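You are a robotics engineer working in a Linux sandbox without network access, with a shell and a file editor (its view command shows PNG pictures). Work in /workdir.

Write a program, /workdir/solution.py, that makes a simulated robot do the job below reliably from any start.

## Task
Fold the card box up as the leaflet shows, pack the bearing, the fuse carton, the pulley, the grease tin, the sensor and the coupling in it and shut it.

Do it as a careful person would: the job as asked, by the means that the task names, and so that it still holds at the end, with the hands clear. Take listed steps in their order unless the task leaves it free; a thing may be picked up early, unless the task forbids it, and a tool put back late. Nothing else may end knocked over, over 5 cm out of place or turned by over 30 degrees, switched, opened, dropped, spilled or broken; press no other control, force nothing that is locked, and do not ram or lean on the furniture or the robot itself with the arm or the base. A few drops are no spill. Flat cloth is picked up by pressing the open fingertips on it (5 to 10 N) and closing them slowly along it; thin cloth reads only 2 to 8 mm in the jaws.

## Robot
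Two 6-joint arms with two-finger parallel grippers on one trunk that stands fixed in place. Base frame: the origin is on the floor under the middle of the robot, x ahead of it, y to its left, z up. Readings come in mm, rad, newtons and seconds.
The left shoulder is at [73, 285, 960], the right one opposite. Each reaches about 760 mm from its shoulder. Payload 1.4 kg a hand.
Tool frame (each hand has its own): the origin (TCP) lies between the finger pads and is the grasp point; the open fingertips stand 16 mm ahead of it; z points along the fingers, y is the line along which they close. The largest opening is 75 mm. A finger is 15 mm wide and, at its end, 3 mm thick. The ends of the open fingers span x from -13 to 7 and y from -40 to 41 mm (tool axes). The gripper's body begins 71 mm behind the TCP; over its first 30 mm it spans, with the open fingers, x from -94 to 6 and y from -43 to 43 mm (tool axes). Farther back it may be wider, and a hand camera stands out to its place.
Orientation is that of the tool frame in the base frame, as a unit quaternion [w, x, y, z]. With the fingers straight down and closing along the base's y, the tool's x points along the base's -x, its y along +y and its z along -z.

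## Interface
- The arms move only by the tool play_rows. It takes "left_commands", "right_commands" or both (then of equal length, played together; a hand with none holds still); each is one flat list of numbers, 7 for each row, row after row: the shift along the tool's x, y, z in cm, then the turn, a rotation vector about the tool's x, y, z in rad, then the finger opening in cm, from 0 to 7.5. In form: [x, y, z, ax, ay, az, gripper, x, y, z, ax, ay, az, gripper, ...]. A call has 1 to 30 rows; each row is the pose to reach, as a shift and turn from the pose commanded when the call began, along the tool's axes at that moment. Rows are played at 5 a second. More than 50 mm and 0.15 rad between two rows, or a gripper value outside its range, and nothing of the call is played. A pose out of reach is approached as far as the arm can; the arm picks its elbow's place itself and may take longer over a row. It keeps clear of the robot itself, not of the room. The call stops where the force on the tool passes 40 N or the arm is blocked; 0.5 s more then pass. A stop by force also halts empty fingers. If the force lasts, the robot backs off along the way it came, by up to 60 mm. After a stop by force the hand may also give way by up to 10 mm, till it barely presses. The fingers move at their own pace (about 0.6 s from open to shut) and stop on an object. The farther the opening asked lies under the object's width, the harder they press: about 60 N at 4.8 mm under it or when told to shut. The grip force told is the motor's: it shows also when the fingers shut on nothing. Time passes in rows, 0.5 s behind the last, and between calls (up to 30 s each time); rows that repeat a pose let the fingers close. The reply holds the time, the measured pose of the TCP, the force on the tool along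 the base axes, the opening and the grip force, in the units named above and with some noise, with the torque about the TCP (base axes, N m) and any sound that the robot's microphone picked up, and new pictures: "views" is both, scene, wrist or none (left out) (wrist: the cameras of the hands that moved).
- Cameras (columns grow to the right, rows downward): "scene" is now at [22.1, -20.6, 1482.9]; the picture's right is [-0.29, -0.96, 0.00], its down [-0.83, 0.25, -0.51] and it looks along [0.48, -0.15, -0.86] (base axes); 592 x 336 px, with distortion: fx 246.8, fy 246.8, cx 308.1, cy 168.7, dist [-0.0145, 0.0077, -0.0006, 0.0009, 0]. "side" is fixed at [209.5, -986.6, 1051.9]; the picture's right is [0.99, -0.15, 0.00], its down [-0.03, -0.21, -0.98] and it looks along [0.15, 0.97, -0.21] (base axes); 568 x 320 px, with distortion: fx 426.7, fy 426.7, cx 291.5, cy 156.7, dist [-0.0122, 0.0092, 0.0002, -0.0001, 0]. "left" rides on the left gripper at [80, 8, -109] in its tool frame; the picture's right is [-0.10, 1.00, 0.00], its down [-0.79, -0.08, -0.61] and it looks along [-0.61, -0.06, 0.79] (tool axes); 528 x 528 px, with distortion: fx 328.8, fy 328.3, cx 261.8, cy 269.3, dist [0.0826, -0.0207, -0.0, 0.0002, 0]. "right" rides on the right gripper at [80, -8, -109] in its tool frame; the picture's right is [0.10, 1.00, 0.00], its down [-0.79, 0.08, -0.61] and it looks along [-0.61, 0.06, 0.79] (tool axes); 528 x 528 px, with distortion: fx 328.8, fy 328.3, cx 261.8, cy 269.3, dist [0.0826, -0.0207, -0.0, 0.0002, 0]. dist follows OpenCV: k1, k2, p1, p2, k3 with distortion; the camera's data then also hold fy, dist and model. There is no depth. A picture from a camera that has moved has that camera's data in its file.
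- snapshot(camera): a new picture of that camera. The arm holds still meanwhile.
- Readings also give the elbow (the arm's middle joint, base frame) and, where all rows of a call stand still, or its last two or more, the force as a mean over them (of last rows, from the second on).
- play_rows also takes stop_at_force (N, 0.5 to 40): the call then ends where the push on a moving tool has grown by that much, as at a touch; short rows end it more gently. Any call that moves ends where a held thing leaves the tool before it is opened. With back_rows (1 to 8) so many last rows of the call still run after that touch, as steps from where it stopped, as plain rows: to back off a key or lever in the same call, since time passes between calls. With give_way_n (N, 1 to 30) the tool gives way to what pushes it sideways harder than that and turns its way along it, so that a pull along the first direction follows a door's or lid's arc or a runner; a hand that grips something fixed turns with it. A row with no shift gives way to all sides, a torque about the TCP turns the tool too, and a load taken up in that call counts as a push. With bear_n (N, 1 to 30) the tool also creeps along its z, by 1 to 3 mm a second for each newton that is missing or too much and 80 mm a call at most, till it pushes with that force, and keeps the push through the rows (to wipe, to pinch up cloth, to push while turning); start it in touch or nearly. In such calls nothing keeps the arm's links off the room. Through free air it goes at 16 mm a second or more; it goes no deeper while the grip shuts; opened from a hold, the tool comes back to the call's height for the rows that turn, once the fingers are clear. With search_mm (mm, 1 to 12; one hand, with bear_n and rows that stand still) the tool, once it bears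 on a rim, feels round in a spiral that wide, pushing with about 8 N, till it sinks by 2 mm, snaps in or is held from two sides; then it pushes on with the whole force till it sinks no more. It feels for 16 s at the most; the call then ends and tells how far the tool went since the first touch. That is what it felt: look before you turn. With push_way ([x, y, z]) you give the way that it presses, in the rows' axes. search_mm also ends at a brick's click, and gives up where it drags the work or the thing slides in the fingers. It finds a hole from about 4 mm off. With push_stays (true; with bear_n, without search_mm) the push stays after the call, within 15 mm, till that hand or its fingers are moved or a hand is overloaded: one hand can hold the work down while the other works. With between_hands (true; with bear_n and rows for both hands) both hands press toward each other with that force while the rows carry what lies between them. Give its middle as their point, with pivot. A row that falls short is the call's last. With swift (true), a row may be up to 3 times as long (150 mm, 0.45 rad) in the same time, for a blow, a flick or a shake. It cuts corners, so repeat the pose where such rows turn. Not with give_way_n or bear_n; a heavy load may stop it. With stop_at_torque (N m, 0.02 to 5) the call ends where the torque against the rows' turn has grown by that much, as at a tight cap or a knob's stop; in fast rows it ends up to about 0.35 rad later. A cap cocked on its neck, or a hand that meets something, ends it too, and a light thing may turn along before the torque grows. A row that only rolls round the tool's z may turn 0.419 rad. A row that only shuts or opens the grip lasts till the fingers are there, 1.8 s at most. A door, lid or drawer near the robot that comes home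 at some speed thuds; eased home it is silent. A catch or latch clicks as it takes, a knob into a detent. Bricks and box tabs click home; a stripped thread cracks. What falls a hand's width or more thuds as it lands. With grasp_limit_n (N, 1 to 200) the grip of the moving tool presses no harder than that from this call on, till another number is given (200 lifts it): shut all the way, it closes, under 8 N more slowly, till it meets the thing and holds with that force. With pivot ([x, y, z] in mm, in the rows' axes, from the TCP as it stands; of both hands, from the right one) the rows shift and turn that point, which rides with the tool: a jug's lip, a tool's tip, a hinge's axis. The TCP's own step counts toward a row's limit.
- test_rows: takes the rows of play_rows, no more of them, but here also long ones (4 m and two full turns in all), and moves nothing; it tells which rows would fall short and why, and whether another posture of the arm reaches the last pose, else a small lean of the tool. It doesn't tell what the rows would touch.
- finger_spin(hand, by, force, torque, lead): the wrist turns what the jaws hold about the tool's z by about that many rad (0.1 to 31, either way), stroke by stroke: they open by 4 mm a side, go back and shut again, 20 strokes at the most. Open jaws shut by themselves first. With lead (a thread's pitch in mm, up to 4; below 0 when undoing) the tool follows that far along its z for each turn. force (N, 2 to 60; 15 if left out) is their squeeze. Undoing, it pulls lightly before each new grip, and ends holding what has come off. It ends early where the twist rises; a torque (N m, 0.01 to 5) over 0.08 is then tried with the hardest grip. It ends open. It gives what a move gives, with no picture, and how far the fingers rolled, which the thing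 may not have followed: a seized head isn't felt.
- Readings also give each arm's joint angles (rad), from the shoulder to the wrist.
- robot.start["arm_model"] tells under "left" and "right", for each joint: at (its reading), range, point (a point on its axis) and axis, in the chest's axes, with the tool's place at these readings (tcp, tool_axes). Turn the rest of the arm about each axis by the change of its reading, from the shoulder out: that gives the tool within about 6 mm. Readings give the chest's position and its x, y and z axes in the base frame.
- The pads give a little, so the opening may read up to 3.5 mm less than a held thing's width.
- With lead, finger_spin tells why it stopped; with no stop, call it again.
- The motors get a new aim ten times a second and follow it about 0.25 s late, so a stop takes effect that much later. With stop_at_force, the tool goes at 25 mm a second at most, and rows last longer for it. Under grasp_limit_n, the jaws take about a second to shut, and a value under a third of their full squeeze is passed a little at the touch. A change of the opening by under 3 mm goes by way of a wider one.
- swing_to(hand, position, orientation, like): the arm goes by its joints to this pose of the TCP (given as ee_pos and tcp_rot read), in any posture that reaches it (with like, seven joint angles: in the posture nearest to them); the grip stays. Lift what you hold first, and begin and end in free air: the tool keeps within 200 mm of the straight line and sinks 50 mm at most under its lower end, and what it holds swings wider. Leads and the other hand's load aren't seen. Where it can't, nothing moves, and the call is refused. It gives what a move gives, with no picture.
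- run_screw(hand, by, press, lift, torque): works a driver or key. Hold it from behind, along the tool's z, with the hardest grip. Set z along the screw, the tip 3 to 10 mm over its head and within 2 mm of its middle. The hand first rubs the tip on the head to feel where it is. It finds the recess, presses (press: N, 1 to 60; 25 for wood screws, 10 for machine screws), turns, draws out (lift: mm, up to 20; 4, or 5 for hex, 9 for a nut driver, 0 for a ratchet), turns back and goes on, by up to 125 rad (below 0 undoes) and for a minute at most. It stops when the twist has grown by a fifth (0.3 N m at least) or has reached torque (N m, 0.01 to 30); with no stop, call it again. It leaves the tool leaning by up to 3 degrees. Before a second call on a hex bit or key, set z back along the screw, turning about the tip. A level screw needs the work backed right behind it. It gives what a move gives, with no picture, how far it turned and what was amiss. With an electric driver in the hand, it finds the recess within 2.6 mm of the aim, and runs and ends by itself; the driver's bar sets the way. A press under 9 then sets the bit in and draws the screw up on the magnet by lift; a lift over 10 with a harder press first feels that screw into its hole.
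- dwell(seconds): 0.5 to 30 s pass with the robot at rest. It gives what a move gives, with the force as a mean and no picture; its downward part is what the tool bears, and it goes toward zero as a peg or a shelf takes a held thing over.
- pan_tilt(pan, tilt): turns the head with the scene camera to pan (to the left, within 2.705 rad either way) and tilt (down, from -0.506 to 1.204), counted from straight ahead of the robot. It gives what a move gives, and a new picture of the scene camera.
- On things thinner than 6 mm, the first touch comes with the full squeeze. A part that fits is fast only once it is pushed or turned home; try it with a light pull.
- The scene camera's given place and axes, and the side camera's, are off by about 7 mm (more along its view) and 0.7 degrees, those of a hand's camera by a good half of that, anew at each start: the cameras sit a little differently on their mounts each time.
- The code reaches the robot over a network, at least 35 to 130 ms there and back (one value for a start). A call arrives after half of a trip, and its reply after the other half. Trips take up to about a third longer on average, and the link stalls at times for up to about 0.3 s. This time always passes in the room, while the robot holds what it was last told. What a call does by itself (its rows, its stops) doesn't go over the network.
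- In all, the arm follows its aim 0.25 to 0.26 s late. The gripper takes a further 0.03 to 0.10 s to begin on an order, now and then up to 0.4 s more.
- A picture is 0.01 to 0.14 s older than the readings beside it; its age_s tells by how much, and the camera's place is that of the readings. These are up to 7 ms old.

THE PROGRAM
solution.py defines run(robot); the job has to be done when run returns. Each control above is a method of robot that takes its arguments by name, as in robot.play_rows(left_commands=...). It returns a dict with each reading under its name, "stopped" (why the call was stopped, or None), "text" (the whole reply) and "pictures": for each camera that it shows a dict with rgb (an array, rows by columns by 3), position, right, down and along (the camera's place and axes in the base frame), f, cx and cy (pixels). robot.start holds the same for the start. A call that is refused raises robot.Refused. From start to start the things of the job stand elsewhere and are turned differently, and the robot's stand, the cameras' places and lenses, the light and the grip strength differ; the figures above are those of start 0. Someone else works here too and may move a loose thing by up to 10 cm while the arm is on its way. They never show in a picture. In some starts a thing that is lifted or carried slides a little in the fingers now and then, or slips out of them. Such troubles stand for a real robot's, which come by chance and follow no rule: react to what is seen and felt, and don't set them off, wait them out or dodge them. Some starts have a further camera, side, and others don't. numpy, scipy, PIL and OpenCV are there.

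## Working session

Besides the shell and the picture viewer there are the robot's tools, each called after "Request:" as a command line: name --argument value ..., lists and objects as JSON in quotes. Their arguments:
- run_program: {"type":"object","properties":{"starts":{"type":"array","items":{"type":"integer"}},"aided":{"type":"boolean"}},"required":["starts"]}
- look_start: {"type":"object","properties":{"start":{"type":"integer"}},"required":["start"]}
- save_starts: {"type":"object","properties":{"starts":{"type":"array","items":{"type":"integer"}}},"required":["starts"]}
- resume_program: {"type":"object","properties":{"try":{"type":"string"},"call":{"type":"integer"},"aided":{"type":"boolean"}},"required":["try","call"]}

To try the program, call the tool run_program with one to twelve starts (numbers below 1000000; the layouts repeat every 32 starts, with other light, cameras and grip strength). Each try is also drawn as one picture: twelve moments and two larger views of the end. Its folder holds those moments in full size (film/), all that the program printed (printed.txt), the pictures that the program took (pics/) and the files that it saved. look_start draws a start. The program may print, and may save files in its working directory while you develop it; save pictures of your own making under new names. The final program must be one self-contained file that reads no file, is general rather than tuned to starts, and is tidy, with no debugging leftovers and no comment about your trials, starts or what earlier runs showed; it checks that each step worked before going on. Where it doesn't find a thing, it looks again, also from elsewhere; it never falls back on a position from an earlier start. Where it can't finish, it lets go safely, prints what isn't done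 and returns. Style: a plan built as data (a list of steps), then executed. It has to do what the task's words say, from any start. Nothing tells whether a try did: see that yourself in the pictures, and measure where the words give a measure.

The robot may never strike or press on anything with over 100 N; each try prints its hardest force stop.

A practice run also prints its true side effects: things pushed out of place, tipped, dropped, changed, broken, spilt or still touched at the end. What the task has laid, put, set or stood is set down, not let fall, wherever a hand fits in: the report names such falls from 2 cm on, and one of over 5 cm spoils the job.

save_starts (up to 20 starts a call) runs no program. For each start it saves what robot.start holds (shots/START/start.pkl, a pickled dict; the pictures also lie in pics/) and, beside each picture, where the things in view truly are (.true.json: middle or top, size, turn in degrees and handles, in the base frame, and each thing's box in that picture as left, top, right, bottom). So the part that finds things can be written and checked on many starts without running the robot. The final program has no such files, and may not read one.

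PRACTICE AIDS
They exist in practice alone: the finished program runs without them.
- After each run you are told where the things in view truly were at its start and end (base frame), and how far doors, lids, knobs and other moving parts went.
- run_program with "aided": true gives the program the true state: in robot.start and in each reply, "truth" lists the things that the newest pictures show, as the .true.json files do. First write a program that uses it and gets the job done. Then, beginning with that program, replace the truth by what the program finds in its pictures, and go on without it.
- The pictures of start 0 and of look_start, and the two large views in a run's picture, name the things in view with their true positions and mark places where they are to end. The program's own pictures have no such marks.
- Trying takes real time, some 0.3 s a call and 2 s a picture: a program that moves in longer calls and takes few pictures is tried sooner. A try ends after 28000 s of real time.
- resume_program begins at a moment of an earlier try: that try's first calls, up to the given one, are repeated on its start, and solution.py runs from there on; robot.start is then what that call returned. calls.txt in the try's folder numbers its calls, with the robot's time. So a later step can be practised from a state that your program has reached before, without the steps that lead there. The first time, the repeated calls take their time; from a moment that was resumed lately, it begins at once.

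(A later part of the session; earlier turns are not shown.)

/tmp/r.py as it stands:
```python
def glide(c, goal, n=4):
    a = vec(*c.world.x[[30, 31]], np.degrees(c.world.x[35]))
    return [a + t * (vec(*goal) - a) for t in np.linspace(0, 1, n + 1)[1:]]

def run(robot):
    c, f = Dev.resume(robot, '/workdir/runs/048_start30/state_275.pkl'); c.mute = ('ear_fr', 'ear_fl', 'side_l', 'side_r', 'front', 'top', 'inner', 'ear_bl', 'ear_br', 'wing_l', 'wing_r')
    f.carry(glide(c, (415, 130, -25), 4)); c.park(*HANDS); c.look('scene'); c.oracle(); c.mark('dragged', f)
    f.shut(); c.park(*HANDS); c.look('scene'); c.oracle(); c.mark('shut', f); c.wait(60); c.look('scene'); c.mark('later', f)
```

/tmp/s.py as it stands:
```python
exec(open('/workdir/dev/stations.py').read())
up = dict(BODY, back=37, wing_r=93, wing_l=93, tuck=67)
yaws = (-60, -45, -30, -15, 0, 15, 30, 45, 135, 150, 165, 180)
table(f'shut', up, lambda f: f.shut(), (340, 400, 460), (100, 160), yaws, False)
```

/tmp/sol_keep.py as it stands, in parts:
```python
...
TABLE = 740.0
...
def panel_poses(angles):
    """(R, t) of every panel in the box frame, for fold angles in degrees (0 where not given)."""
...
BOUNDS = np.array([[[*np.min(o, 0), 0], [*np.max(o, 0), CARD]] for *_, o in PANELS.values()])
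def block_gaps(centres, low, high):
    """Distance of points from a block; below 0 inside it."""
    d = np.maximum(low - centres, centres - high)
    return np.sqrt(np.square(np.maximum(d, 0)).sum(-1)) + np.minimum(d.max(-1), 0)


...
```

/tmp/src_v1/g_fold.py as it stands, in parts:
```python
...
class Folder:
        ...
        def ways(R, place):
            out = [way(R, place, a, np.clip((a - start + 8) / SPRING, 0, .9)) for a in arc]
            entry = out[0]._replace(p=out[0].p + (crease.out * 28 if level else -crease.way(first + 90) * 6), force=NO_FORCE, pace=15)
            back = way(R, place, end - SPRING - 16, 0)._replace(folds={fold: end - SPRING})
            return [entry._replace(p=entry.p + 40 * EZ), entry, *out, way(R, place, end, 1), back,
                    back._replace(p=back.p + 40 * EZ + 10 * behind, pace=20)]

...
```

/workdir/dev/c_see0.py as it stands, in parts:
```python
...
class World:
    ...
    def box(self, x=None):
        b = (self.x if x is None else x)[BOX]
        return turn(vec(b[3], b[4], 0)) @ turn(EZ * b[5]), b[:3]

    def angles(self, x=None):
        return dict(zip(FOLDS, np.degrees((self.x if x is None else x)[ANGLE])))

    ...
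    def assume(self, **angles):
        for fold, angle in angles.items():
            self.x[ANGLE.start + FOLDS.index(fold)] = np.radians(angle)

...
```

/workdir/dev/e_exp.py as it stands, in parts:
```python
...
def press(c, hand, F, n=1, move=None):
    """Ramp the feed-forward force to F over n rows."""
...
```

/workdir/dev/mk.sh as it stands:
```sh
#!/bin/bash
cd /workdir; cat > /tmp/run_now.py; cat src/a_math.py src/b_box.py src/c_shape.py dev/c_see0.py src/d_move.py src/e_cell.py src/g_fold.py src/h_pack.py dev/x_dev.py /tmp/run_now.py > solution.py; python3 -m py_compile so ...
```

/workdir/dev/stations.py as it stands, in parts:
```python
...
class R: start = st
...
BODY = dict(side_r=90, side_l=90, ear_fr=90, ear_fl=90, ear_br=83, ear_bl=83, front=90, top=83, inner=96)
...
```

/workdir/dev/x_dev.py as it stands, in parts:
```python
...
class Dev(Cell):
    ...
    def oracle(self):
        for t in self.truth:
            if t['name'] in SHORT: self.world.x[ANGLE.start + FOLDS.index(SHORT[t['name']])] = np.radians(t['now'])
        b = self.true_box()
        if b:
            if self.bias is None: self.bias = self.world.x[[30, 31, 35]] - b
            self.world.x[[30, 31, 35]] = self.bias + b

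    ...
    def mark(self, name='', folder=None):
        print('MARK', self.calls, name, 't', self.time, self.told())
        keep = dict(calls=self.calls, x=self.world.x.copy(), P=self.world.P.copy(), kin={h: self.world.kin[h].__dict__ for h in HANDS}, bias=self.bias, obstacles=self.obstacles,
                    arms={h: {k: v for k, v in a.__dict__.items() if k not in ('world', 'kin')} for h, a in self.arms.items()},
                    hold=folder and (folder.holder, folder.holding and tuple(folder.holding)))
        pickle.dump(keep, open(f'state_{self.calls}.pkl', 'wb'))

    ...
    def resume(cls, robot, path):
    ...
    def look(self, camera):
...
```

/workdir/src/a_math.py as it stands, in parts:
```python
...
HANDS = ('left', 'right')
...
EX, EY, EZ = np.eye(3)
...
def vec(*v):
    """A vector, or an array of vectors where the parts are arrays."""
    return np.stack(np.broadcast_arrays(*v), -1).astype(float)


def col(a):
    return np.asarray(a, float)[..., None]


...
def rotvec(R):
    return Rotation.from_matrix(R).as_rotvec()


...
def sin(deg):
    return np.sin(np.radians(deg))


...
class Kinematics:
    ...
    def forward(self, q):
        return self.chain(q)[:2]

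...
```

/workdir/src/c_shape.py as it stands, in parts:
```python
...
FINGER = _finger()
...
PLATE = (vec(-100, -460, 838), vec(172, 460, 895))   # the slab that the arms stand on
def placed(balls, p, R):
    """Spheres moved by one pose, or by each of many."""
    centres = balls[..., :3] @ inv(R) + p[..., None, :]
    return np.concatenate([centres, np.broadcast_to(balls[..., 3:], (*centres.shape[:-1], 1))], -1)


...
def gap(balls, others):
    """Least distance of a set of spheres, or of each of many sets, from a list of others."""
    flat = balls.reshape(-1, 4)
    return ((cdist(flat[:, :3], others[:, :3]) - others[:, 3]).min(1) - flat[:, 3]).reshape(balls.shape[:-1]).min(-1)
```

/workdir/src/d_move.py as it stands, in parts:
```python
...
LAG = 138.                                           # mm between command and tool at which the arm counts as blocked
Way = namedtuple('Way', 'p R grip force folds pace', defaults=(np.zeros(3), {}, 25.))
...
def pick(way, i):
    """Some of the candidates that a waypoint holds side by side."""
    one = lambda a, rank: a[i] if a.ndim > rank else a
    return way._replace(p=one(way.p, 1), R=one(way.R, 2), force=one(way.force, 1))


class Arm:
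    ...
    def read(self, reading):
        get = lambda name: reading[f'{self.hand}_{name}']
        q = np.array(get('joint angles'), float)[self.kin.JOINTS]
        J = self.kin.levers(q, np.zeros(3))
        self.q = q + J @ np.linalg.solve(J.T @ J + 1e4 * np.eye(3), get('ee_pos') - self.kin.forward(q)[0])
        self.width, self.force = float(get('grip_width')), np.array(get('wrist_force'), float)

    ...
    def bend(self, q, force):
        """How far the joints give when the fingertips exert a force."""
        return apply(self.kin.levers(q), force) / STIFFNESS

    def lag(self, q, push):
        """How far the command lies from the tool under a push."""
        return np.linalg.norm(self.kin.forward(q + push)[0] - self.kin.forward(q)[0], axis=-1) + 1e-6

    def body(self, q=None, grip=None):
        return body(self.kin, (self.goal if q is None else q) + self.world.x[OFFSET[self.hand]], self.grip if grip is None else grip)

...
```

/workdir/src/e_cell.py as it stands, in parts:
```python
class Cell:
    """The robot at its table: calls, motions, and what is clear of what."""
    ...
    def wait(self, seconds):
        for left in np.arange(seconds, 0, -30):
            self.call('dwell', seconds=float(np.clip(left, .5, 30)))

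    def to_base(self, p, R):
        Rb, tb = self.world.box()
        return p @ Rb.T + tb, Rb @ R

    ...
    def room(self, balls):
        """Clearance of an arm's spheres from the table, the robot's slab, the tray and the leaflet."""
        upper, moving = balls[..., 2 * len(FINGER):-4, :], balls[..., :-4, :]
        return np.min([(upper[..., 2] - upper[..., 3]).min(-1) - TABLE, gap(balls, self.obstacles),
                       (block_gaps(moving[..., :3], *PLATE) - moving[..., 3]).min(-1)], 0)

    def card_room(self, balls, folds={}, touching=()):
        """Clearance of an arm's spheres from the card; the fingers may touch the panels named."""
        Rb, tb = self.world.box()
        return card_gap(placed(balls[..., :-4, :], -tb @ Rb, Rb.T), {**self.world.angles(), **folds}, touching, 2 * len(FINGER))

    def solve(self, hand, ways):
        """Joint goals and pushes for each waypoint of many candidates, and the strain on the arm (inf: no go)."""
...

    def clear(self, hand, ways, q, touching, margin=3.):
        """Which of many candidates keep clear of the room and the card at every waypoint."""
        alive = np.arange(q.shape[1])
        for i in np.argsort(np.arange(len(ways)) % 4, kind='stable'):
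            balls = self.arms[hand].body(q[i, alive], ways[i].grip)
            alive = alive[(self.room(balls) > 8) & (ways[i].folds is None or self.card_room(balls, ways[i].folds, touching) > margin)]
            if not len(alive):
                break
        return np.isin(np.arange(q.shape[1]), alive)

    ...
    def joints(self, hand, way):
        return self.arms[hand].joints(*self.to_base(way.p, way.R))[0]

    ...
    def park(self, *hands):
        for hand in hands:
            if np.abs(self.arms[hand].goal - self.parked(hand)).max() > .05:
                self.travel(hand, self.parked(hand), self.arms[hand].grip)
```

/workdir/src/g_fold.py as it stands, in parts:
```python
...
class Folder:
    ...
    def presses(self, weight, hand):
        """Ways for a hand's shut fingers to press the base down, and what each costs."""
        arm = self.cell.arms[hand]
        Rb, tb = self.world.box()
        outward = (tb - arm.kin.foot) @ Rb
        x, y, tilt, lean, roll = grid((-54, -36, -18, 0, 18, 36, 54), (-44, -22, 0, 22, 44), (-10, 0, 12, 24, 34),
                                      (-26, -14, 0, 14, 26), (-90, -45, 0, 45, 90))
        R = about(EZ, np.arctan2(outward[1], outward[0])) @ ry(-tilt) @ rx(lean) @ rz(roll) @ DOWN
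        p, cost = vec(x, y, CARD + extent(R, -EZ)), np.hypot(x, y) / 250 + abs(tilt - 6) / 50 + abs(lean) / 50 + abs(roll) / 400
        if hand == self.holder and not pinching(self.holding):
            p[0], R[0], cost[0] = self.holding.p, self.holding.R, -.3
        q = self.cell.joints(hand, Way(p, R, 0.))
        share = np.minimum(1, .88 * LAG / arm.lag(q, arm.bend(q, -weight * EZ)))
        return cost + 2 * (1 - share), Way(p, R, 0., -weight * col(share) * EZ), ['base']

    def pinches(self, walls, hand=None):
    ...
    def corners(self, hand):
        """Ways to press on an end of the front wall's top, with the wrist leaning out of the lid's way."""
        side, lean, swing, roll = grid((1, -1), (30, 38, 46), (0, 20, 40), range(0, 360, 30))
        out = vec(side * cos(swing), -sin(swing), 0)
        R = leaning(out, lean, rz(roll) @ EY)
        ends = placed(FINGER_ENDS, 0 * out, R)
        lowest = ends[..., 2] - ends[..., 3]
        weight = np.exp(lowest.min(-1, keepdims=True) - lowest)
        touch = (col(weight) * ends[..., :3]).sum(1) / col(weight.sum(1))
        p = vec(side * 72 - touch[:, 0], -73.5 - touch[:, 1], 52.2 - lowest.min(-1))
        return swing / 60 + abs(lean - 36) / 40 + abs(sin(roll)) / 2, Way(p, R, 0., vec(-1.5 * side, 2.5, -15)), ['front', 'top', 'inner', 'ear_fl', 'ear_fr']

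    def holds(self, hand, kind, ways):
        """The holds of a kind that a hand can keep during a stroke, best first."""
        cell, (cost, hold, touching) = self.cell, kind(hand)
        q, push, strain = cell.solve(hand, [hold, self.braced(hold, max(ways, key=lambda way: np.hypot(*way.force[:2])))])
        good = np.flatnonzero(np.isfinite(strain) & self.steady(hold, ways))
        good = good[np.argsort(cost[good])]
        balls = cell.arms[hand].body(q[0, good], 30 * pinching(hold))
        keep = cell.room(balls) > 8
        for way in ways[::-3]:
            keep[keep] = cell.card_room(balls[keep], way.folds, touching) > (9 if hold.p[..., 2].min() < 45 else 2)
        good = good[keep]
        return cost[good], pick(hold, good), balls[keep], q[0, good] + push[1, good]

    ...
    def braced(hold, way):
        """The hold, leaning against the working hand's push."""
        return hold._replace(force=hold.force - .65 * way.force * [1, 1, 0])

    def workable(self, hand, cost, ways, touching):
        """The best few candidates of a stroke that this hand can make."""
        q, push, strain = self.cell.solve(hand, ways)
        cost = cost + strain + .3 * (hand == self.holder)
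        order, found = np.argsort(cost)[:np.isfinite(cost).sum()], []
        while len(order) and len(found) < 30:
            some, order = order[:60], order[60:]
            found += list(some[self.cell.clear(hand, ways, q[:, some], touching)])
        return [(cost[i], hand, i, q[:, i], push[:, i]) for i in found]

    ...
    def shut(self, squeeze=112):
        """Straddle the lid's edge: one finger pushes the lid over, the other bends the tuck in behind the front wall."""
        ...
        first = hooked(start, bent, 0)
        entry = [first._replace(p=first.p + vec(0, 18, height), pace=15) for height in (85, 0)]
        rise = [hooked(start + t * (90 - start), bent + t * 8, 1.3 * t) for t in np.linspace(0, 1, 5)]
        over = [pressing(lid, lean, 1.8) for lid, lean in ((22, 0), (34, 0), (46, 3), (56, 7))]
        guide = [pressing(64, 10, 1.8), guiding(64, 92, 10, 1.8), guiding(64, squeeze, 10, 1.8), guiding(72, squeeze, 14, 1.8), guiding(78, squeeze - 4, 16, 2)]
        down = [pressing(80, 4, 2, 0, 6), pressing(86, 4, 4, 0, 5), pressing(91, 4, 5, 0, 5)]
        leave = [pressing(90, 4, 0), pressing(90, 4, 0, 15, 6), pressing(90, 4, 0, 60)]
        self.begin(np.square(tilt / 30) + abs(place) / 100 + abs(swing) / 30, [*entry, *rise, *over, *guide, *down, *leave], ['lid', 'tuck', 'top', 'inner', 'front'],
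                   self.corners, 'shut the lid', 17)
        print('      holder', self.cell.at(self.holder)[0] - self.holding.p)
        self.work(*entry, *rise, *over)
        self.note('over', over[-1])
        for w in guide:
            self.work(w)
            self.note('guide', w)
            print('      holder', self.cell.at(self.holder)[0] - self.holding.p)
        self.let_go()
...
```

```bash
cd /workdir && cat > /tmp/s2.py <<'E'
exec(open('/workdir/dev/stations.py').read())
up = dict(BODY, back=37, wing_r=93, wing_l=93, tuck=67)
class P2(Probe):
    def choose(self, cost, ways, touching, kind, what, held):
        c=self.cell
        for h in HANDS:
            print(h,'workable',len(self.workable(h,cost,ways,touching)))
            cst,hold,t=kind(h); these=[pick(w,0) for w in ways[:held]]
            q,push,strain=c.solve(h,[hold,self.braced(hold,these[-1])])
            print(' ik',(c.arms[h].joints(*c.to_base(hold.p,hold.R))[1]>.06).sum(),'strain',np.isfinite(strain).sum(), 'lag',np.percentile(c.arms[h].lag(q,push).max(0),[5,50]))
            g=np.isfinite(strain); b=c.arms[h].body(q[0,g],0)
            if g.any():
                print(' room',(c.room(b)>8).sum())
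                for w in these: print('  ',w.folds,np.round(np.sort(c.card_room(b,w.folds,t))[::-1][:40:8],1))
                B=placed(b[:, :-4], -c.world.box()[1] @ c.world.box()[0], c.world.box()[0].T)
                for bounds,(name,(Rr,tt)) in zip(BOUNDS,panel_poses({**c.world.angles(),**these[-1].folds}).items()):
                    print(name, np.round((block_gaps((B[...,:3]-tt)@Rr,*bounds)-B[...,3]).min(1).max(),1),end=', ')
c = Cell(R); c.world.x[[30,31,35]]=430,120,np.radians(0); c.world.assume(**up)
try: P2(c).shut()
except Trouble as e: print(e)
E
python3 /tmp/s2.py
```

```text
Traceback (most recent call last):
  File "/tmp/s2.py", line 19, in <module>
    try: P2(c).shut()
         ~~~~~~~~~~^^
  File "/workdir/solution.py", line 1384, in shut
    self.begin(np.square(tilt / 30) + abs(place) / 100 + abs(swing) / 30, [*entry, *rise, *over, *guide, *down, *leave], ['lid', 'tuck', 'top', 'inner', 'front'],
    ~~~~~~~~~~^^^^^^^^^^^^^^^^^^^^^^^^^^^^^^^^^^^^^^^^^^^^^^^^^^^^^^^^^^^^^^^^^^^^^^^^^^^^^^^^^^^^^^^^^^^^^^^^^^^^^^^^^^^^^^^^^^^^^^^^^^^^^^^^^^^^^^^^^^^^^^^^^^^^
  File "<string>", line 13, in begin
Found: L0.4/20
```

```bash
cd /workdir && sed -i 's/^try: P2(c).shut()/f=P2(c); f.quick=False\ntry: f.shut()/' /tmp/s2.py && python3 /tmp/s2.py
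```

```text
left workable 20
 ik 69 strain 69 lag [49.5 65.5]
 room 67
   {'back': np.float64(37.0), 'lid': np.float64(0.0)} [16.1 14.8 14.4 14.1 13.5]
   {'back': np.float64(37.0), 'lid': np.float64(0.0)} [16.1 14.8 14.4 14.1 13.5]
   {'back': np.float64(37.0), 'lid': np.float64(0.0)} [16.1 14.8 14.4 14.1 13.5]
   {'back': np.float64(50.25), 'lid': np.float64(2.0)} [16.1 14.8 14.4 14.1 13.5]
   {'back': np.float64(63.5), 'lid': np.float64(4.0)} [16.1 14.8 14.4 14.1 13.5]
   {'back': np.float64(76.75), 'lid': np.float64(6.0)} [16.1 14.8 14.4 14.1 13.5]
   {'back': np.float64(90.0), 'lid': np.float64(8.0)} [16.1 14.8 14.3 14.1 13.1]
   {'back': 90, 'lid': 22} [16.1 14.7 14.1 13.1 12.3]
   {'back': 90, 'lid': 34} [16.1 14.3 13.3 12.7 11.5]
   {'back': 90, 'lid': 46} [15.6 13.6 12.7 11.9 10.5]
   {'back': 90, 'lid': 56} [13.6 11.2  8.5  6.8  4. ]
   {'back': 90, 'lid': 64} [ 4.8  2.4  0.8 -1.2 -2.4]
   {'back': 90, 'lid': 64, 'tuck': 92} [ 6.6  3.5  1.8  1.1 -0. ]
   {'back': 90, 'lid': 64, 'tuck': 112} [12.3  9.2  7.5  6.6  5.2]
   {'back': 90, 'lid': 72, 'tuck': 112} [10.1  8.7  7.2  6.   5.5]
   {'back': 90, 'lid': 78, 'tuck': 108} [6.5 5.7 4.  3.  2.1]
   {'back': 90, 'lid': 80} [-2.  -2.9 -3.1 -3.3 -3.4]
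base 49.2, side_r 158.7, side_l 16.1, ear_fr 100.4, ear_fl 4.1, ear_br 181.8, ear_bl 143.0, front 2.3, top -0.1, inner 2.2, back 145.1, lid 11.5, wing_r 154.0, wing_l 13.2, tuck -2.0, right workable 0
 ik 70 strain 70 lag [53.7 69.5]
 room 68
   {'back': np.float64(37.0), 'lid': np.float64(0.0)} [16.1 14.8 14.4 14.1 13.7]
   {'back': np.float64(37.0), 'lid': np.float64(0.0)} [16.1 14.8 14.4 14.1 13.7]
   {'back': np.float64(37.0), 'lid': np.float64(0.0)} [16.1 14.8 14.4 14.1 13.7]
   {'back': np.float64(50.25), 'lid': np.float64(2.0)} [16.1 14.8 14.4 14.1 13.7]
   {'back': np.float64(63.5), 'lid': np.float64(4.0)} [16.1 14.8 14.4 14.1 13.7]
   {'back': np.float64(76.75), 'lid': np.float64(6.0)} [16.1 14.8 14.4 14.1 13.7]
   {'back': np.float64(90.0), 'lid': np.float64(8.0)} [16.1 14.8 14.3 14.1 13.1]
   {'back': 90, 'lid': 22} [16.1 14.4 13.6 12.3  9.5]
   {'back': 90, 'lid': 34} [16.1 14.1 12.4 10.2  7.4]
   {'back': 90, 'lid': 46} [15.6 12.4 10.1  7.4  5.9]
   {'back': 90, 'lid': 56} [13.6  7.4  4.1  2.5  0.1]
   {'back': 90, 'lid': 64} [ 3.5  1.  -1.3 -3.  -4.3]
   {'back': 90, 'lid': 64, 'tuck': 92} [ 6.6  3.4  1.6  0.3 -1.1]
   {'back': 90, 'lid': 64, 'tuck': 112} [12.3  8.9  7.1  3.4  1.1]
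   {'back': 90, 'lid': 72, 'tuck': 112} [10.1  8.7  6.6  0.8 -2.3]
   {'back': 90, 'lid': 78, 'tuck': 108} [ 6.5  5.7  3.   1.  -1.5]
   {'back': 90, 'lid': 80} [-2.  -2.9 -3.1 -3.2 -3.3]
base 49.2, side_r 158.7, side_l 16.1, ear_fr 100.4, ear_fl 4.1, ear_br 181.8, ear_bl 143.0, front 2.3, top -0.1, inner 2.2, back 145.1, lid 11.5, wing_r 154.0, wing_l 13.2, tuck -1.5, 
```

```bash
cd /workdir && sed -i "s/self.corners, 'shut the lid', 17)/self.corners, 'shut the lid', 16)/; s/side \* 72 - touch/side * 77 - touch/" src/g_fold.py && dev/mk.sh < /tmp/r.py && timeout 550 python3 -u /tmp/s.py
```

```text
shut columns: yaw (-60, -45, -30, -15, 0, 15, 30, 45, 135, 150, 165, 180)
  340 100:     L0.4     L0.2     L0.2     L0.8        -        -     L0.0        -        -        -        -        -
  340 160:     L0.4     L0.2     L0.2     L0.2        -        -     L0.0        -        -        -        -        -
  400 100:     L0.8     L0.4     L0.4        -     L0.0     L0.0     L0.8     L0.8        -        -        -        -
  400 160:     L0.8     L0.4     L0.4        -     L0.0     L0.2     L0.2     L0.0        -        -        -        -
  460 100:        -     L1.5     L0.8     L0.4     L0.8     L1.5     L1.5        -        -        -        -        -
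  460 160:        -     L1.5     L1.3     L0.4     L0.0     L0.8     L0.8     L1.5        -        -        -        -
```

```bash
cd /workdir && sed -i 's/glide(c, (415, 130, -25), 4)/glide(c, (415, 150, 12), 3)/' /tmp/r.py && dev/mk.sh < /tmp/r.py && timeout 500 python3 -u dev/fake.py 30 | cut -c1-200 | grep -v "^ [0-9]\|holder"
```

```text
> slide the box: left cost 0.25 p [-18 -68  32] z [ 26  -2 -97] x [-96   9 -26] 0.1s
MARK 281 dragged t 12.7 {}
> shut the lid: left cost 0.20 p [ 20 194  90] z [   0    0 -100] x [-100    0    0] hold [-74 -76  55] [ 72   0 -69] [-26  93 -27] -15 0.8s
MARK 302 shut t 51.8 {}
MARK 305 later t 51.8 {}
cpu 2.138531446456909
```

Request:
resume_program --try "048_start30" --call 275 --aided true

```text
start 30: the program crashed; ended at 983 s after 8 calls; force stops 0; side effects: spares roll is still touched; picture: runs/057_start30/film.png
truly, at the start (base frame, mm): card box middle [422.0, 59.0, 741.0], turned -92.0 degrees; bearing middle [550.0, -186.0, 752.0], turned 177.0 degrees; card box inside top [424.0, 59.0, 743.0], turned -92.0 degrees; fuse carton middle [461.0, -174.0, 753.0], turned 168.0 degrees; pulley middle [539.0, -265.0, 754.0], turned 172.0 degrees; grease tin middle [450.0, -253.0, 753.0], turned -176.0 degrees; sensor middle [524.0, -344.0, 753.0], turned 175.0 degrees; coupling middle [439.0, -332.0, 755.0], turned 172.0 degrees; card box inner wall middle [265.0, 65.0, 741.0], turned to 0.0 degrees (shut 90.0, open 0.0); card box wall top middle [293.0, 64.0, 741.0], turned to -0.0 degrees (shut 90.0, open 0.0); card box front wall middle [321.0, 63.0, 741.0], turned to -0.0 degrees (shut 90.0, open 0.0); card box right front ear middle [316.0, -53.0, 741.0], turned to -0.0 degrees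 (shut 90.0, open 0.0); card box right side middle [418.0, -57.0, 741.0], turned to 0.0 degrees (shut 90.0, open 0.0); card box left front ear middle [323.0, 179.0, 741.0], turned to -0.0 degrees (shut 90.0, open 0.0); spares tray middle [495.0, -259.0, 746.0], turned 172.0 degrees; card box left side middle [426.0, 176.0, 741.0], turned to 0.0 degrees (shut 90.0, open 0.0)
truly, at the end (base frame, mm): card box middle [423.0, 162.0, 741.0], turned 13.0 degrees; bearing middle [550.0, -186.0, 752.0], turned 177.0 degrees; card box inside top [423.0, 164.0, 743.0], turned 13.0 degrees; fuse carton middle [461.0, -174.0, 753.0], turned 168.0 degrees; pulley middle [539.0, -265.0, 754.0], turned 172.0 degrees; grease tin middle [450.0, -253.0, 753.0], turned -176.0 degrees; sensor middle [524.0, -344.0, 753.0], turned 175.0 degrees; coupling middle [439.0, -332.0, 755.0], turned 172.0 degrees; card box left front ear middle [379.0, 76.0, 766.0], turned to 89.6 degrees (shut 90.0, open 0.0); card box left side middle [334.0, 141.0, 766.0], turned to 89.1 degrees (shut 90.0, open 0.0); card box wall top middle [440.0, 90.0, 791.0], turned to 81.7 degrees (shut 90.0, open 0.0); card box inner wall middle [439.0, 94.0, 767.0], turned to 97.4 degrees (shut 90.0, open 0.0); card box front wall middle [441.0, 87.0, 766.0], turned to 89.5 degrees (shut 90.0, open 0.0); card box left back ear middle [343.0, 221.0, 766.0], turned to 84.8 degrees (shut 90.0, open 0.0); card box back wall middle [401.0, 256.0, 757.0], turned to 37.5 degrees (shut 90.0, open 0.0); card box lid flap middle [372.0, 381.0, 877.0], turned to 67.3 degrees (shut 90.0, open 0.0)
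truly, parts that move: card box inner wall turns from 90 (shut) to 0 (open) degrees: 0 at the start, 0 to 98.5 on the way, 97.4 at the end; card box wall top turns from 90 (shut) to 0 (open) degrees: -0 at the start, -0 to 82.1 on the way, 81.7 at the end; card box front wall turns from 90 (shut) to 0 (open) degrees: -0 at the start, -0 to 89.5 on the way, 89.5 at the end; card box right front ear turns from 90 (shut) to 0 (open) degrees: -0 at the start, -0 to -0 on the way, -0 at the end; card box right side turns from 90 (shut) to 0 (open) degrees: 0 at the start, 0 to 89.2 on the way, 89.2 at the end; card box left front ear turns from 90 (shut) to 0 (open) degrees: -0 at the start, -0 to 89.6 on the way, 89.6 at the end; card box left side turns from 90 (shut) to 0 (open) degrees: 0 at the start, 0 to 89.2 on the way, 89.1 at the end; card box lid flap turns from 90 (shut) to 0 (open) degrees: 67.3 at the start, 67.3 to 67.3 on the way, 67.3 at the end
> slide the box: left cost 0.25 p [-18 -68  32] z [ 26  -2 -97] x [-96   9 -26] 0.1s
 277 pinched left at [ -0.4 -73.2  31.8] err [-0.4  0.2  0.3] felt [-0.4  0.4  1.8] w 8.9 {back: 38} box [457, 166, 742] 30 0
 278 slid left at [-53.  -56.2  32.2] err [ 1.5 -0.7 -0.2] felt [-0.2  0.2  0.5] w 8.6 {back: 38} box [423, 162, 742] 14 0
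MARK 281 dragged t 976.3 {back: 38, tuck: 67} box [423, 162, 741] 13 0
> shut the lid: left cost 0.20 p [ 20 196  88] z [   0    0 -100] x [-100    0    0] hold [-74 -76  55] [ 72   0 -69] [-26  93 -27] -15 0.5s
   !! 283 ["right hand out of reach, approached as far as the arm can: row 9 (row 9: the arm would meet the robot's body; short by 28.0 mm and 0.105 rad)"]
Traceback (most recent call last):
  File "solution.py", line 1654, in run
    f.shut(); c.park(*HANDS); c.look('scene'); c.oracle(); c.mark('shut', f); c.wait(60); c.look('scene'); c.mark('later', f)
    ~~~~~~^^
  File "solution.py", line 1384, in shut
    self.begin(np.square(tilt / 30) + abs(place) / 100 + abs(swing) / 30, [*entry, *rise, *over, *guide, *down, *leave], ['lid', 'tuck', 'top', 'inner', 'front'],
    ~~~~~~~~~~^^^^^^^^^^^^^^^^^^^^^^^^^^^^^^^^^^^^^^^^^^^^^^^^^^^^^^^^^^^^^^^^^^^^^^^^^^^^^^^^^^^^^^^^^^^^^^^^^^^^^^^^^^^^^^^^^^^^^^^^^^^^^^^^^^^^^^^^^^^^^^^^^^^^
  File "solution.py", line 1011, in begin
    self.hold(OTHER[self.hand], hold)
    ~~~~~~~~~^^^^^^^^^^^^^^^^^^^^^^^^
  File "solution.py", line 991, in hold
    cell.move({hand: [above._replace(p=way.p + 5 * EZ, pace=10), above._replace(p=way.p, pace=3), way._replace(force=-2 * EZ), way]})
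    ~~~~~~~~~^^^^^^^^^^^^^^^^^^^^^^^^^^^^^^^^^^^^^^^^^^^^^^^^^^^^^^^^^^^^^^^^^^^^^^^^^^^^^^^^^^^^^^^^^^^^^^^^^^^^^^^^^^^^^^^^^^^^^^^^
  File "solution.py", line 701, in move
    self.play(tracks, **options)
    ~~~~~~~~~^^^^^^^^^^^^^^^^^^^
  File "solution.py", line 677, in play
    raise Trouble(reply['stopped'] or 'a pose was out of reach')
<run_path>.Trouble: a pose was out of reach
```

```bash
cd /workdir && python3 - <<'E'
p='src/e_cell.py'; s=open(p).read()
s=s.replace('''        upper, moving = balls[..., 2 * len(FINGER):-4, :], balls[..., :-4, :]
        return np.min([(upper[..., 2] - upper[..., 3]).min(-1) - TABLE, gap(balls, self.obstacles),
                       (block_gaps(moving[..., :3], *PLATE) - moving[..., 3]).min(-1)], 0)
''','''        upper = balls[..., 2 * len(FINGER):-4, :]
        return np.min([(upper[..., 2] - upper[..., 3]).min(-1) - TABLE, gap(balls, self.obstacles), plate_gap(balls)], 0)
''')
s=s.replace('''    def clear(self, hand, ways, q, touching, margin=3.):''','''    def clear(self, hand, ways, q, push, touching, margin=3.):''')
s=s.replace('''            if not len(alive):
                break
        return np.isin''','''            if len(alive) and ways[i].force.any():
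                alive = alive[plate_gap(body(self.arms[hand].kin, q[i, alive] + push[i, alive], 0)) > 10]
            if not len(alive):
                break
        return np.isin''')
open(p,'w').write(s)
p='src/c_shape.py'; s=open(p).read()
s+='''

def plate_gap(arm):
    """Least distance of an arm's spheres from the slab; its upper arm stands on it."""
    return (block_gaps(arm[..., :-4, :3], *PLATE) - arm[..., :-4, 3]).min(-1)
'''
open(p,'w').write(s)
p='src/g_fold.py'; s=open(p).read()
s=s.replace("self.cell.clear(hand, ways, q[:, some], touching)","self.cell.clear(hand, ways, q[:, some], push[:, some], touching)")
s=s.replace("keep = cell.room(balls) > 8\n","keep = (cell.room(balls) > 8) & (plate_gap(body(cell.arms[hand].kin, q[0, good] + push[1, good], 0)) > 10)\n")
open(p,'w').write(s)
E
dev/mk.sh < /tmp/r.py && sed -i 's/(340, 400, 460)/(400, 430, 460)/; s/, 135, 150, 165, 180//' /tmp/s.py && timeout 550 python3 -u /tmp/s.py; sed -i 's/glide(c, (415, 150, 12), 3)/glide(c, (445, 150, 0), 3)/' /tmp/r.py && dev/mk.sh < /tmp/r.py && timeout 500 python3 -u dev/fake.py 30 | cut -c1-200 | grep -v "^ [0-9]\|holder"
```

```text
shut columns: yaw (-60, -45, -30, -15, 0, 15, 30, 45)
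  400 100:     L0.8     L0.4     L0.4        -        -     L0.8     L0.8     L0.8
  400 160:     L0.8     L0.4     L0.4        -        -     L0.2     L0.2     L0.0
  430 100:        -     L0.6     L0.4     L1.0     L0.8     L0.8     L0.8        -
  430 160:        -     L0.8     L0.4     L0.8     L0.2     L0.0     L0.8     L0.8
  460 100:        -     L1.5     L0.8     L1.0     L0.8     L1.5     L1.5        -
  460 160:        -     L1.5     L1.3     L0.8     L0.0     L0.8     L0.8     L1.5
> slide the box: left cost 0.25 p [-15 -72  32] z [ 26  -3 -97] x [-95  16 -26] 0.1s
MARK 281 dragged t 12.7 {}
> shut the lid: left cost 0.00 p [  0 194  90] z [   0    0 -100] x [-100    0    0] hold [-75 -74  54] [ 68  25 -69] [-42  90  -9] -15 0.5s
MARK 302 shut t 52.0 {}
MARK 305 later t 52.0 {}
cpu 1.460463523864746
```

Request:
resume_program --try "048_start30" --call 275 --aided true

```text
start 30: the program crashed; ended at 997 s after 13 calls; force stops 0; side effects: spares lid is still touched; spares flap is still touched; picture: runs/058_start30/film.png
truly, at the start (base frame, mm): card box middle [422.0, 59.0, 741.0], turned -92.0 degrees; bearing middle [550.0, -186.0, 752.0], turned 177.0 degrees; card box inside top [424.0, 59.0, 743.0], turned -92.0 degrees; fuse carton middle [461.0, -174.0, 753.0], turned 168.0 degrees; pulley middle [539.0, -265.0, 754.0], turned 172.0 degrees; grease tin middle [450.0, -253.0, 753.0], turned -176.0 degrees; sensor middle [524.0, -344.0, 753.0], turned 175.0 degrees; coupling middle [439.0, -332.0, 755.0], turned 172.0 degrees; card box inner wall middle [265.0, 65.0, 741.0], turned to 0.0 degrees (shut 90.0, open 0.0); card box wall top middle [293.0, 64.0, 741.0], turned to -0.0 degrees (shut 90.0, open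 0.0); card box front wall middle [321.0, 63.0, 741.0], turned to -0.0 degrees (shut 90.0, open 0.0); card box right front ear middle [316.0, -53.0, 741.0], turned to -0.0 degrees (shut 90.0, open 0.0); card box right side middle [418.0, -57.0, 741.0], turned to 0.0 degrees (shut 90.0, open 0.0); card box left front ear middle [323.0, 179.0, 741.0], turned to -0.0 degrees (shut 90.0, open 0.0); spares tray middle [495.0, -259.0, 746.0], turned 172.0 degrees; card box left side middle [426.0, 176.0, 741.0], turned to 0.0 degrees (shut 90.0, open 0.0)
truly, at the end (base frame, mm): card box middle [453.0, 165.0, 741.0], turned 2.0 degrees; bearing middle [550.0, -186.0, 752.0], turned 177.0 degrees; fuse carton middle [461.0, -174.0, 753.0], turned 168.0 degrees; pulley middle [539.0, -265.0, 754.0], turned 172.0 degrees; grease tin middle [450.0, -253.0, 753.0], turned -176.0 degrees; sensor middle [524.0, -344.0, 753.0], turned 175.0 degrees; coupling middle [439.0, -332.0, 755.0], turned 172.0 degrees; card box lid flap middle [455.0, 103.0, 826.0], turned to 83.5 degrees (shut 90.0, open 0.0); card box left front ear middle [393.0, 89.0, 766.0], turned to 89.6 degrees (shut 90.0, open 0.0); card box wall top middle [456.0, 91.0, 791.0], turned to 85.0 degrees (shut 90.0, open 0.0); card box lid middle [453.0, 178.0, 817.0], turned to 72.8 degrees (shut 90.0, open 0.0); card box left lid wing middle [367.0, 166.0, 801.0], turned to 94.7 degrees (shut 90.0, open 0.0); card box inner wall middle [455.0, 95.0, 767.0], turned to 94.1 degrees (shut 90.0, open 0.0); card box front wall middle [456.0, 88.0, 766.0], turned to 89.4 degrees (shut 90.0, open 0.0); card box left side middle [361.0, 161.0, 766.0], turned to 89.1 degrees (shut 90.0, open 0.0); card box right lid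 wing middle [539.0, 172.0, 801.0], turned to 91.7 degrees (shut 90.0, open 0.0)
truly, parts that move: card box inner wall turns from 90 (shut) to 0 (open) degrees: 0 at the start, 0 to 98.8 on the way, 94.1 at the end; card box wall top turns from 90 (shut) to 0 (open) degrees: -0 at the start, -0 to 85 on the way, 85 at the end; card box front wall turns from 90 (shut) to 0 (open) degrees: -0 at the start, -0 to 90.3 on the way, 89.4 at the end; card box right front ear turns from 90 (shut) to 0 (open) degrees: -0 at the start, -0 to -0 on the way, -0 at the end; card box right side turns from 90 (shut) to 0 (open) degrees: 0 at the start, 0 to 89.2 on the way, 89.2 at the end; card box left front ear turns from 90 (shut) to 0 (open) degrees: -0 at the start, -0 to 89.6 on the way, 89.6 at the end; card box left side turns from 90 (shut) to 0 (open) degrees: 0 at the start, 0 to 89.2 on the way, 89.1 at the end; card box lid flap turns from 90 (shut) to 0 (open) degrees: 67.3 at the start, 67.3 to 83.5 on the way, 83.5 at the end
> slide the box: left cost 0.25 p [-15 -72  32] z [ 26  -3 -97] x [-95  16 -26] 0.1s
 277 pinched left at [ -0.3 -73.1  32. ] err [-0.3  0.3  0.5] felt [-0.5  0.5  2.3] w 8.6 {back: 38} box [457, 166, 742] 30 0
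 278 slid left at [-40.3 -64.5  32.3] err [ 1.9 -0.6 -0.1] felt [-0.3  0.2  0.8] w 8.6 {back: 38} box [452, 163, 741] 2 0
MARK 281 dragged t 976.0 {back: 38, tuck: 67} box [452, 163, 741] 2 0
> shut the lid: left cost 0.00 p [  0 194  89] z [   0    0 -100] x [-100    0    0] hold [-75 -74  54] [ 68  25 -69] [-42  90  -9] -15 0.8s
      holder [-4.3  3.3 -4.4]
 286 over left at [ -1.8 -45.8 104.7] err [-1.8 -1.4  0.3] felt [ 0.1 -0.7  1.6] w 74.6 {lid: 56, tuck: 67} box [453, 164, 741] 2 0
 287 guide left at [ -2.5 -52.8  90.3] err [-2.5 -1.3  0. ] felt [ 0.3 -0.5  0.3] w 74.6 {lid: 64, tuck: 67} box [453, 164, 741] 2 0
      holder [-3.9  4.4 -3.7]
   !! 288 ['stopped in row 2 (right hand): the arm was blocked; the commanded pose is now the measured one']
Traceback (most recent call last):
  File "solution.py", line 1660, in run
    f.shut(); c.park(*HANDS); c.look('scene'); c.oracle(); c.mark('shut', f); c.wait(60); c.look('scene'); c.mark('later', f)
    ~~~~~~^^
  File "solution.py", line 1396, in shut
    self.work(w)
    ~~~~~~~~~^^^
  File "solution.py", line 1029, in work
    self.cell.move(plan)
    ~~~~~~~~~~~~~~^^^^^^
  File "solution.py", line 706, in move
    self.play(tracks, **options)
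    ~~~~~~~~~^^^^^^^^^^^^^^^^^^^
  File "solution.py", line 682, in play
    raise Trouble(reply['stopped'] or 'a pose was out of reach')
<run_path>.Trouble: stopped in row 2 (right hand): the arm was blocked; the commanded pose is now the measured one
```

```bash
cd /workdir && tail -5 runs/058_start30/calls.txt | cut -c1-900; cat > /tmp/t.py <<'E'
exec(open('/workdir/dev/stations.py').read())
np.set_printoptions(precision=3)
up = dict(BODY, back=37, wing_r=93, wing_l=93, tuck=67)
c,f=Dev.resume(R,'/workdir/runs/058_start30/state_281.pkl')
a=c.arms['right']
cost,h,t=f.corners('right')
i=np.argmin(np.linalg.norm(h.R[:,:,2]-vec(.68,.25,-.69),axis=1)+np.linalg.norm(h.R[:,:,0]-vec(-.42,.9,-.09),axis=1)); h=pick(h,i)
for F in (h.force, h.force+[0,1.2,1], h.force+[0,-.8,1], h.force+[0,-2,1]):
    q,push,s=c.solve('right',[h._replace(force=F,R=h.R[None])]); print(F,a.lag(q,push),push,q, np.linalg.norm(rotvec(a.kin.forward(q[0,0])[1].T@a.kin.forward((q+push)[0,0])[1])))
E
python3 /tmp/t.py
```

```text
284 985.1 s play_rows
285 991.7 s play_rows
286 994.5 s play_rows
287 995.5 s play_rows
288 997.0 s play_rows
[  1.5   2.5 -15. ] [[124.944]] [[[ 0.002  0.086  0.052  0.247 -0.045 -0.045]]] [[[ 0.988  0.541  2.19  -0.391  1.979  1.952]]] 0.4073120693293329
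[  1.5   3.7 -14. ] [[109.177]] [[[ 0.007  0.078  0.043  0.211 -0.057 -0.04 ]]] [[[ 0.988  0.541  2.19  -0.391  1.979  1.952]]] 0.3549758367464661
[  1.5   1.7 -14. ] [[119.847]] [[[-0.001  0.081  0.051  0.239 -0.033 -0.043]]] [[[ 0.988  0.541  2.19  -0.391  1.979  1.952]]] 0.3901095603464897
[  1.5   0.5 -14. ] [[126.501]] [[[-0.006  0.083  0.056  0.255 -0.018 -0.044]]] [[[ 0.988  0.541  2.19  -0.391  1.979  1.952]]] 0.41261255085564263
```

```bash
cd /workdir && python3 - <<'E'
p='src/g_fold.py'; s=open(p).read()
s=s.replace("""        q = self.cell.joints(hand, Way(p, R, 0.))
        share = np.minimum(1, .88 * LAG / arm.lag(q, arm.bend(q, -weight * EZ)))
        return cost + 2 * (1 - share), Way(p, R, 0., -weight * col(share) * EZ), ['base']
""","""        return *self.bearable(hand, cost, Way(p, R, 0., -weight * EZ), .88), ['base']

    def bearable(self, hand, cost, press, most):
        \"\"\"Presses with their force cut to a share of what the arm can exert there, and the cost of that.\"\"\"
        arm, q = self.cell.arms[hand], self.cell.joints(hand, press)
        share = np.minimum(1, most * LAG / arm.lag(q, arm.bend(q, press.force @ self.world.box()[0].T)))
        return cost + 2 * (1 - share), press._replace(force=press.force * col(share))
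""")
s=s.replace("""        return swing / 60 + abs(lean - 36) / 40 + abs(sin(roll)) / 2, Way(p, R, 0., vec(-1.5 * side, 2.5, -15)), ['front', 'top', 'inner', 'ear_fl', 'ear_fr']
""","""        cost = swing / 60 + abs(lean - 36) / 40 + abs(sin(roll)) / 2
        return *self.bearable(hand, cost, Way(p, R, 0., vec(-1.5 * side, 2.5, -15)), .76), ['front', 'top', 'inner', 'ear_fl', 'ear_fr']
""")
open(p,'w').write(s)
E
cat > /tmp/r.py <<'E'
def run(robot):
    c, f = Dev.resume(robot, '/workdir/runs/058_start30/state_281.pkl'); c.mute = ('ear_fr', 'ear_fl', 'side_l', 'side_r', 'front', 'top', 'inner', 'ear_bl', 'ear_br')
    f.shut(); c.park(*HANDS); c.look('scene'); c.oracle(); c.mark('shut', f); c.wait(60); c.look('scene'); c.mark('later', f)
E
dev/mk.sh < /tmp/r.py && timeout 500 python3 -u dev/fake.py 30 | cut -c1-200 | grep -v "^ [0-9]\|holder"
```

```text
> shut the lid: left cost 0.00 p [  0 194  89] z [   0    0 -100] x [-100    0    0] hold [-74 -74  54] [ 47  40 -79] [ 78 -60  17] -15 0.9s
MARK 302 shut t 39.6 {}
MARK 305 later t 39.6 {}
cpu 1.571143388748169
```

Request:
resume_program --try "058_start30" --call 281 --aided true

```text
start 30: the program ran to its end; ended at 1093 s after 24 calls; force stops 0; side effects: none; picture: runs/059_start30/film.png
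truly, at the start (base frame, mm): card box middle [422.0, 59.0, 741.0], turned -92.0 degrees; bearing middle [550.0, -186.0, 752.0], turned 177.0 degrees; card box inside top [424.0, 59.0, 743.0], turned -92.0 degrees; fuse carton middle [461.0, -174.0, 753.0], turned 168.0 degrees; pulley middle [539.0, -265.0, 754.0], turned 172.0 degrees; grease tin middle [450.0, -253.0, 753.0], turned -176.0 degrees; sensor middle [524.0, -344.0, 753.0], turned 175.0 degrees; coupling middle [439.0, -332.0, 755.0], turned 172.0 degrees; card box inner wall middle [265.0, 65.0, 741.0], turned to 0.0 degrees (shut 90.0, open 0.0); card box wall top middle [293.0, 64.0, 741.0], turned to -0.0 degrees (shut 90.0, open 0.0); card box front wall middle [321.0, 63.0, 741.0], turned to -0.0 degrees (shut 90.0, open 0.0); card box right front ear middle [316.0, -53.0, 741.0], turned to -0.0 degrees (shut 90.0, open 0.0); card box right side middle [418.0, -57.0, 741.0], turned to 0.0 degrees (shut 90.0, open 0.0); card box left front ear middle [323.0, 179.0, 741.0], turned to -0.0 degrees (shut 90.0, open 0.0); spares tray middle [495.0, -259.0, 746.0], turned 172.0 degrees; card box left side middle [426.0, 176.0, 741.0], turned to 0.0 degrees (shut 90.0, open 0.0)
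truly, at the end (base frame, mm): card box middle [453.0, 146.0, 741.0], turned 2.0 degrees; bearing middle [550.0, -186.0, 752.0], turned 177.0 degrees; fuse carton middle [461.0, -174.0, 753.0], turned 168.0 degrees; pulley middle [539.0, -265.0, 754.0], turned 172.0 degrees; grease tin middle [450.0, -253.0, 753.0], turned -176.0 degrees; sensor middle [524.0, -344.0, 753.0], turned 175.0 degrees; coupling middle [439.0, -332.0, 755.0], turned 172.0 degrees; card box left back ear middle [386.0, 217.0, 766.0], turned to 89.4 degrees (shut 90.0, open 0.0); spares tray middle [495.0, -259.0, 746.0], turned 172.0 degrees; card box back wall middle [450.0, 223.0, 766.0], turned to 87.4 degrees (shut 90.0, open 0.0); card box left lid wing middle [367.0, 147.0, 772.0], turned to 93.5 degrees (shut 90.0, open 0.0); card box left side middle [361.0, 143.0, 766.0], turned to 89.5 degrees (shut 90.0, open 0.0); card box lid middle [452.0, 153.0, 791.0], turned to 92.2 degrees (shut 90.0, open 0.0); card box right back ear middle [515.0, 221.0, 766.0], turned to 89.4 degrees (shut 90.0, open 0.0); card box leaflet middle [645.0, 556.0, 873.0], turned -70.0 degrees
truly, parts that move: card box inner wall turns from 90 (shut) to 0 (open) degrees: 0 at the start, 0 to 98.8 on the way, 95.4 at the end; card box wall top turns from 90 (shut) to 0 (open) degrees: -0 at the start, -0 to 83.8 on the way, 83.8 at the end; card box front wall turns from 90 (shut) to 0 (open) degrees: -0 at the start, -0 to 89.7 on the way, 89.4 at the end; card box right front ear turns from 90 (shut) to 0 (open) degrees: -0 at the start, -0 to -0 on the way, -0 at the end; card box right side turns from 90 (shut) to 0 (open) degrees: 0 at the start, 0 to 89.2 on the way, 89.2 at the end; card box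 left front ear turns from 90 (shut) to 0 (open) degrees: -0 at the start, -0 to -0 on the way, -0 at the end; card box left side turns from 90 (shut) to 0 (open) degrees: 0 at the start, 0 to 89.5 on the way, 89.5 at the end; card box lid flap turns from 90 (shut) to 0 (open) degrees: 67.3 at the start, 67.3 to 134.2 on the way, 87.4 at the end
st 0.00 p [  0 194  89] z [   0    0 -100] x [-100    0    0] hold [-74 -74  54] [ 47  40 -79] [ 78 -60  17] -15 1.0s
      holder [-8.7  7.  -7.8]
 286 over left at [ -2.  -43.6 104. ] err [-2.   0.8 -0.5] felt [ 0.2 -0.9 -0.2] w 74.6 {lid: 54, tuck: 67, wing_l: 95, wing_r: 92} box [453, 158, 741] 2 0
 287 guide left at [ -2.1 -51.7  90.3] err [-2.1 -0.2  0. ] felt [ 0.2 -0.7  0.1] w 74.6 {lid: 63, tuck: 67, wing_l: 95, wing_r: 92} box [453, 158, 741] 2 0
      holder [-7.9  6.6 -7.5]
 288 guide left at [ -1.5 -35.7  92.6] err [-1.5  4.8  0.4] felt [-0.1  0.4 -1.1] w 52.8 {lid: 68, tuck: 102, wing_l: 95, wing_r: 92} box [453, 158, 741] 2 0
      holder [-8.6  6.7 -8. ]
 289 guide left at [ -1.5 -28.4  93.9] err [-1.5  7.1  0.8] felt [ 0.1  1.7 -1. ] w 42.7 {lid: 68, tuck: 123, wing_l: 95, wing_r: 92} box [453, 158, 741] 2 0
      holder [-9.8  7.2 -8.3]
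 290 guide left at [ -2.3 -26.5  83. ] err [-2.3 13.9  4.4] felt [-0.3  0.6 -2.1] w 42.5 {lid: 70, tuck: 134, wing_l: 94, wing_r: 91} box [452, 158, 741] 2 0
      holder [-9.8  6.7 -8.7]
 291 guide left at [ -2.1 -28.5  78.4] err [-2.1 15.  10.9] felt [-0.7  0.7 -5.1] w 41.5 {lid: 73, tuck: 134, wing_l: 94, wing_r: 91} box [452, 159, 741] 3 0
      holder [-9.7  6.9 -8.4]
 293 down left at [ -1.7 -55.4  62.7] err [-1.7  5.7 -4.6] felt [ 0.2 -0.9 -0.3] w 74.9 {lid: 83, tuck: 94, wing_l: 94, wing_r: 91} box [452, 156, 741] 2 0
 294 down left at [ -0.9 -68.1  50.2] err [-0.9  4.5 -7.2] felt [-0.1 -0.7 -0.3] w 74.9 {lid: 90, tuck: 91, wing_l: 94, wing_r: 91} box [453, 146, 741] 2 0
 295 down left at [ -0.6 -68.4  46.1] err [-0.6  4.5 -1.6] felt [-0.1 -0.4 -3.3] w 74.9 {lid: 92, tuck: 88, wing_l: 94, wing_r: 91} box [453, 146, 741] 2 0
 296 pressed left at [ -0.8 -68.5  45.9] err [-0.8  4.4 -1.7] felt [-0.1 -0.5 -3.1] w 74.9 {lid: 92, tuck: 88, wing_l: 94, wing_r: 91} box [453, 146, 741] 2 0
 297 leave left at [ -2.3 -68.7  49.5] err [-2.3  4.2 -0.1] felt [ 0.2 -0.5  0.6] w 74.9 {lid: 92, tuck: 88, wing_l: 94, wing_r: 91} box [453, 146, 741] 2 0
 298 leave left at [ -1.8 -69.6  58.9] err [-1.8  3.3 -5.6] felt [ 0.2 -0.4  2. ] w 74.9 {lid: 92, tuck: 87, wing_l: 94, wing_r: 91} box [453, 146, 741] 2 0
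 299 leave left at [ -0.5 -69.5 104.8] err [-0.5  3.4 -4.8] felt [ 0.1 -0.3  2.4] w 74.9 {lid: 92, tuck: 87, wing_l: 94, wing_r: 91} box [453, 146, 741] 2 0
MARK 302 shut t 1031.2 {back: 87, lid: 92, wing_l: 94} box [453, 146, 741] 2 0
MARK 305 later t 1092.5 {back: 87, lid: 92, wing_l: 94} box [453, 146, 741] 2 0
```

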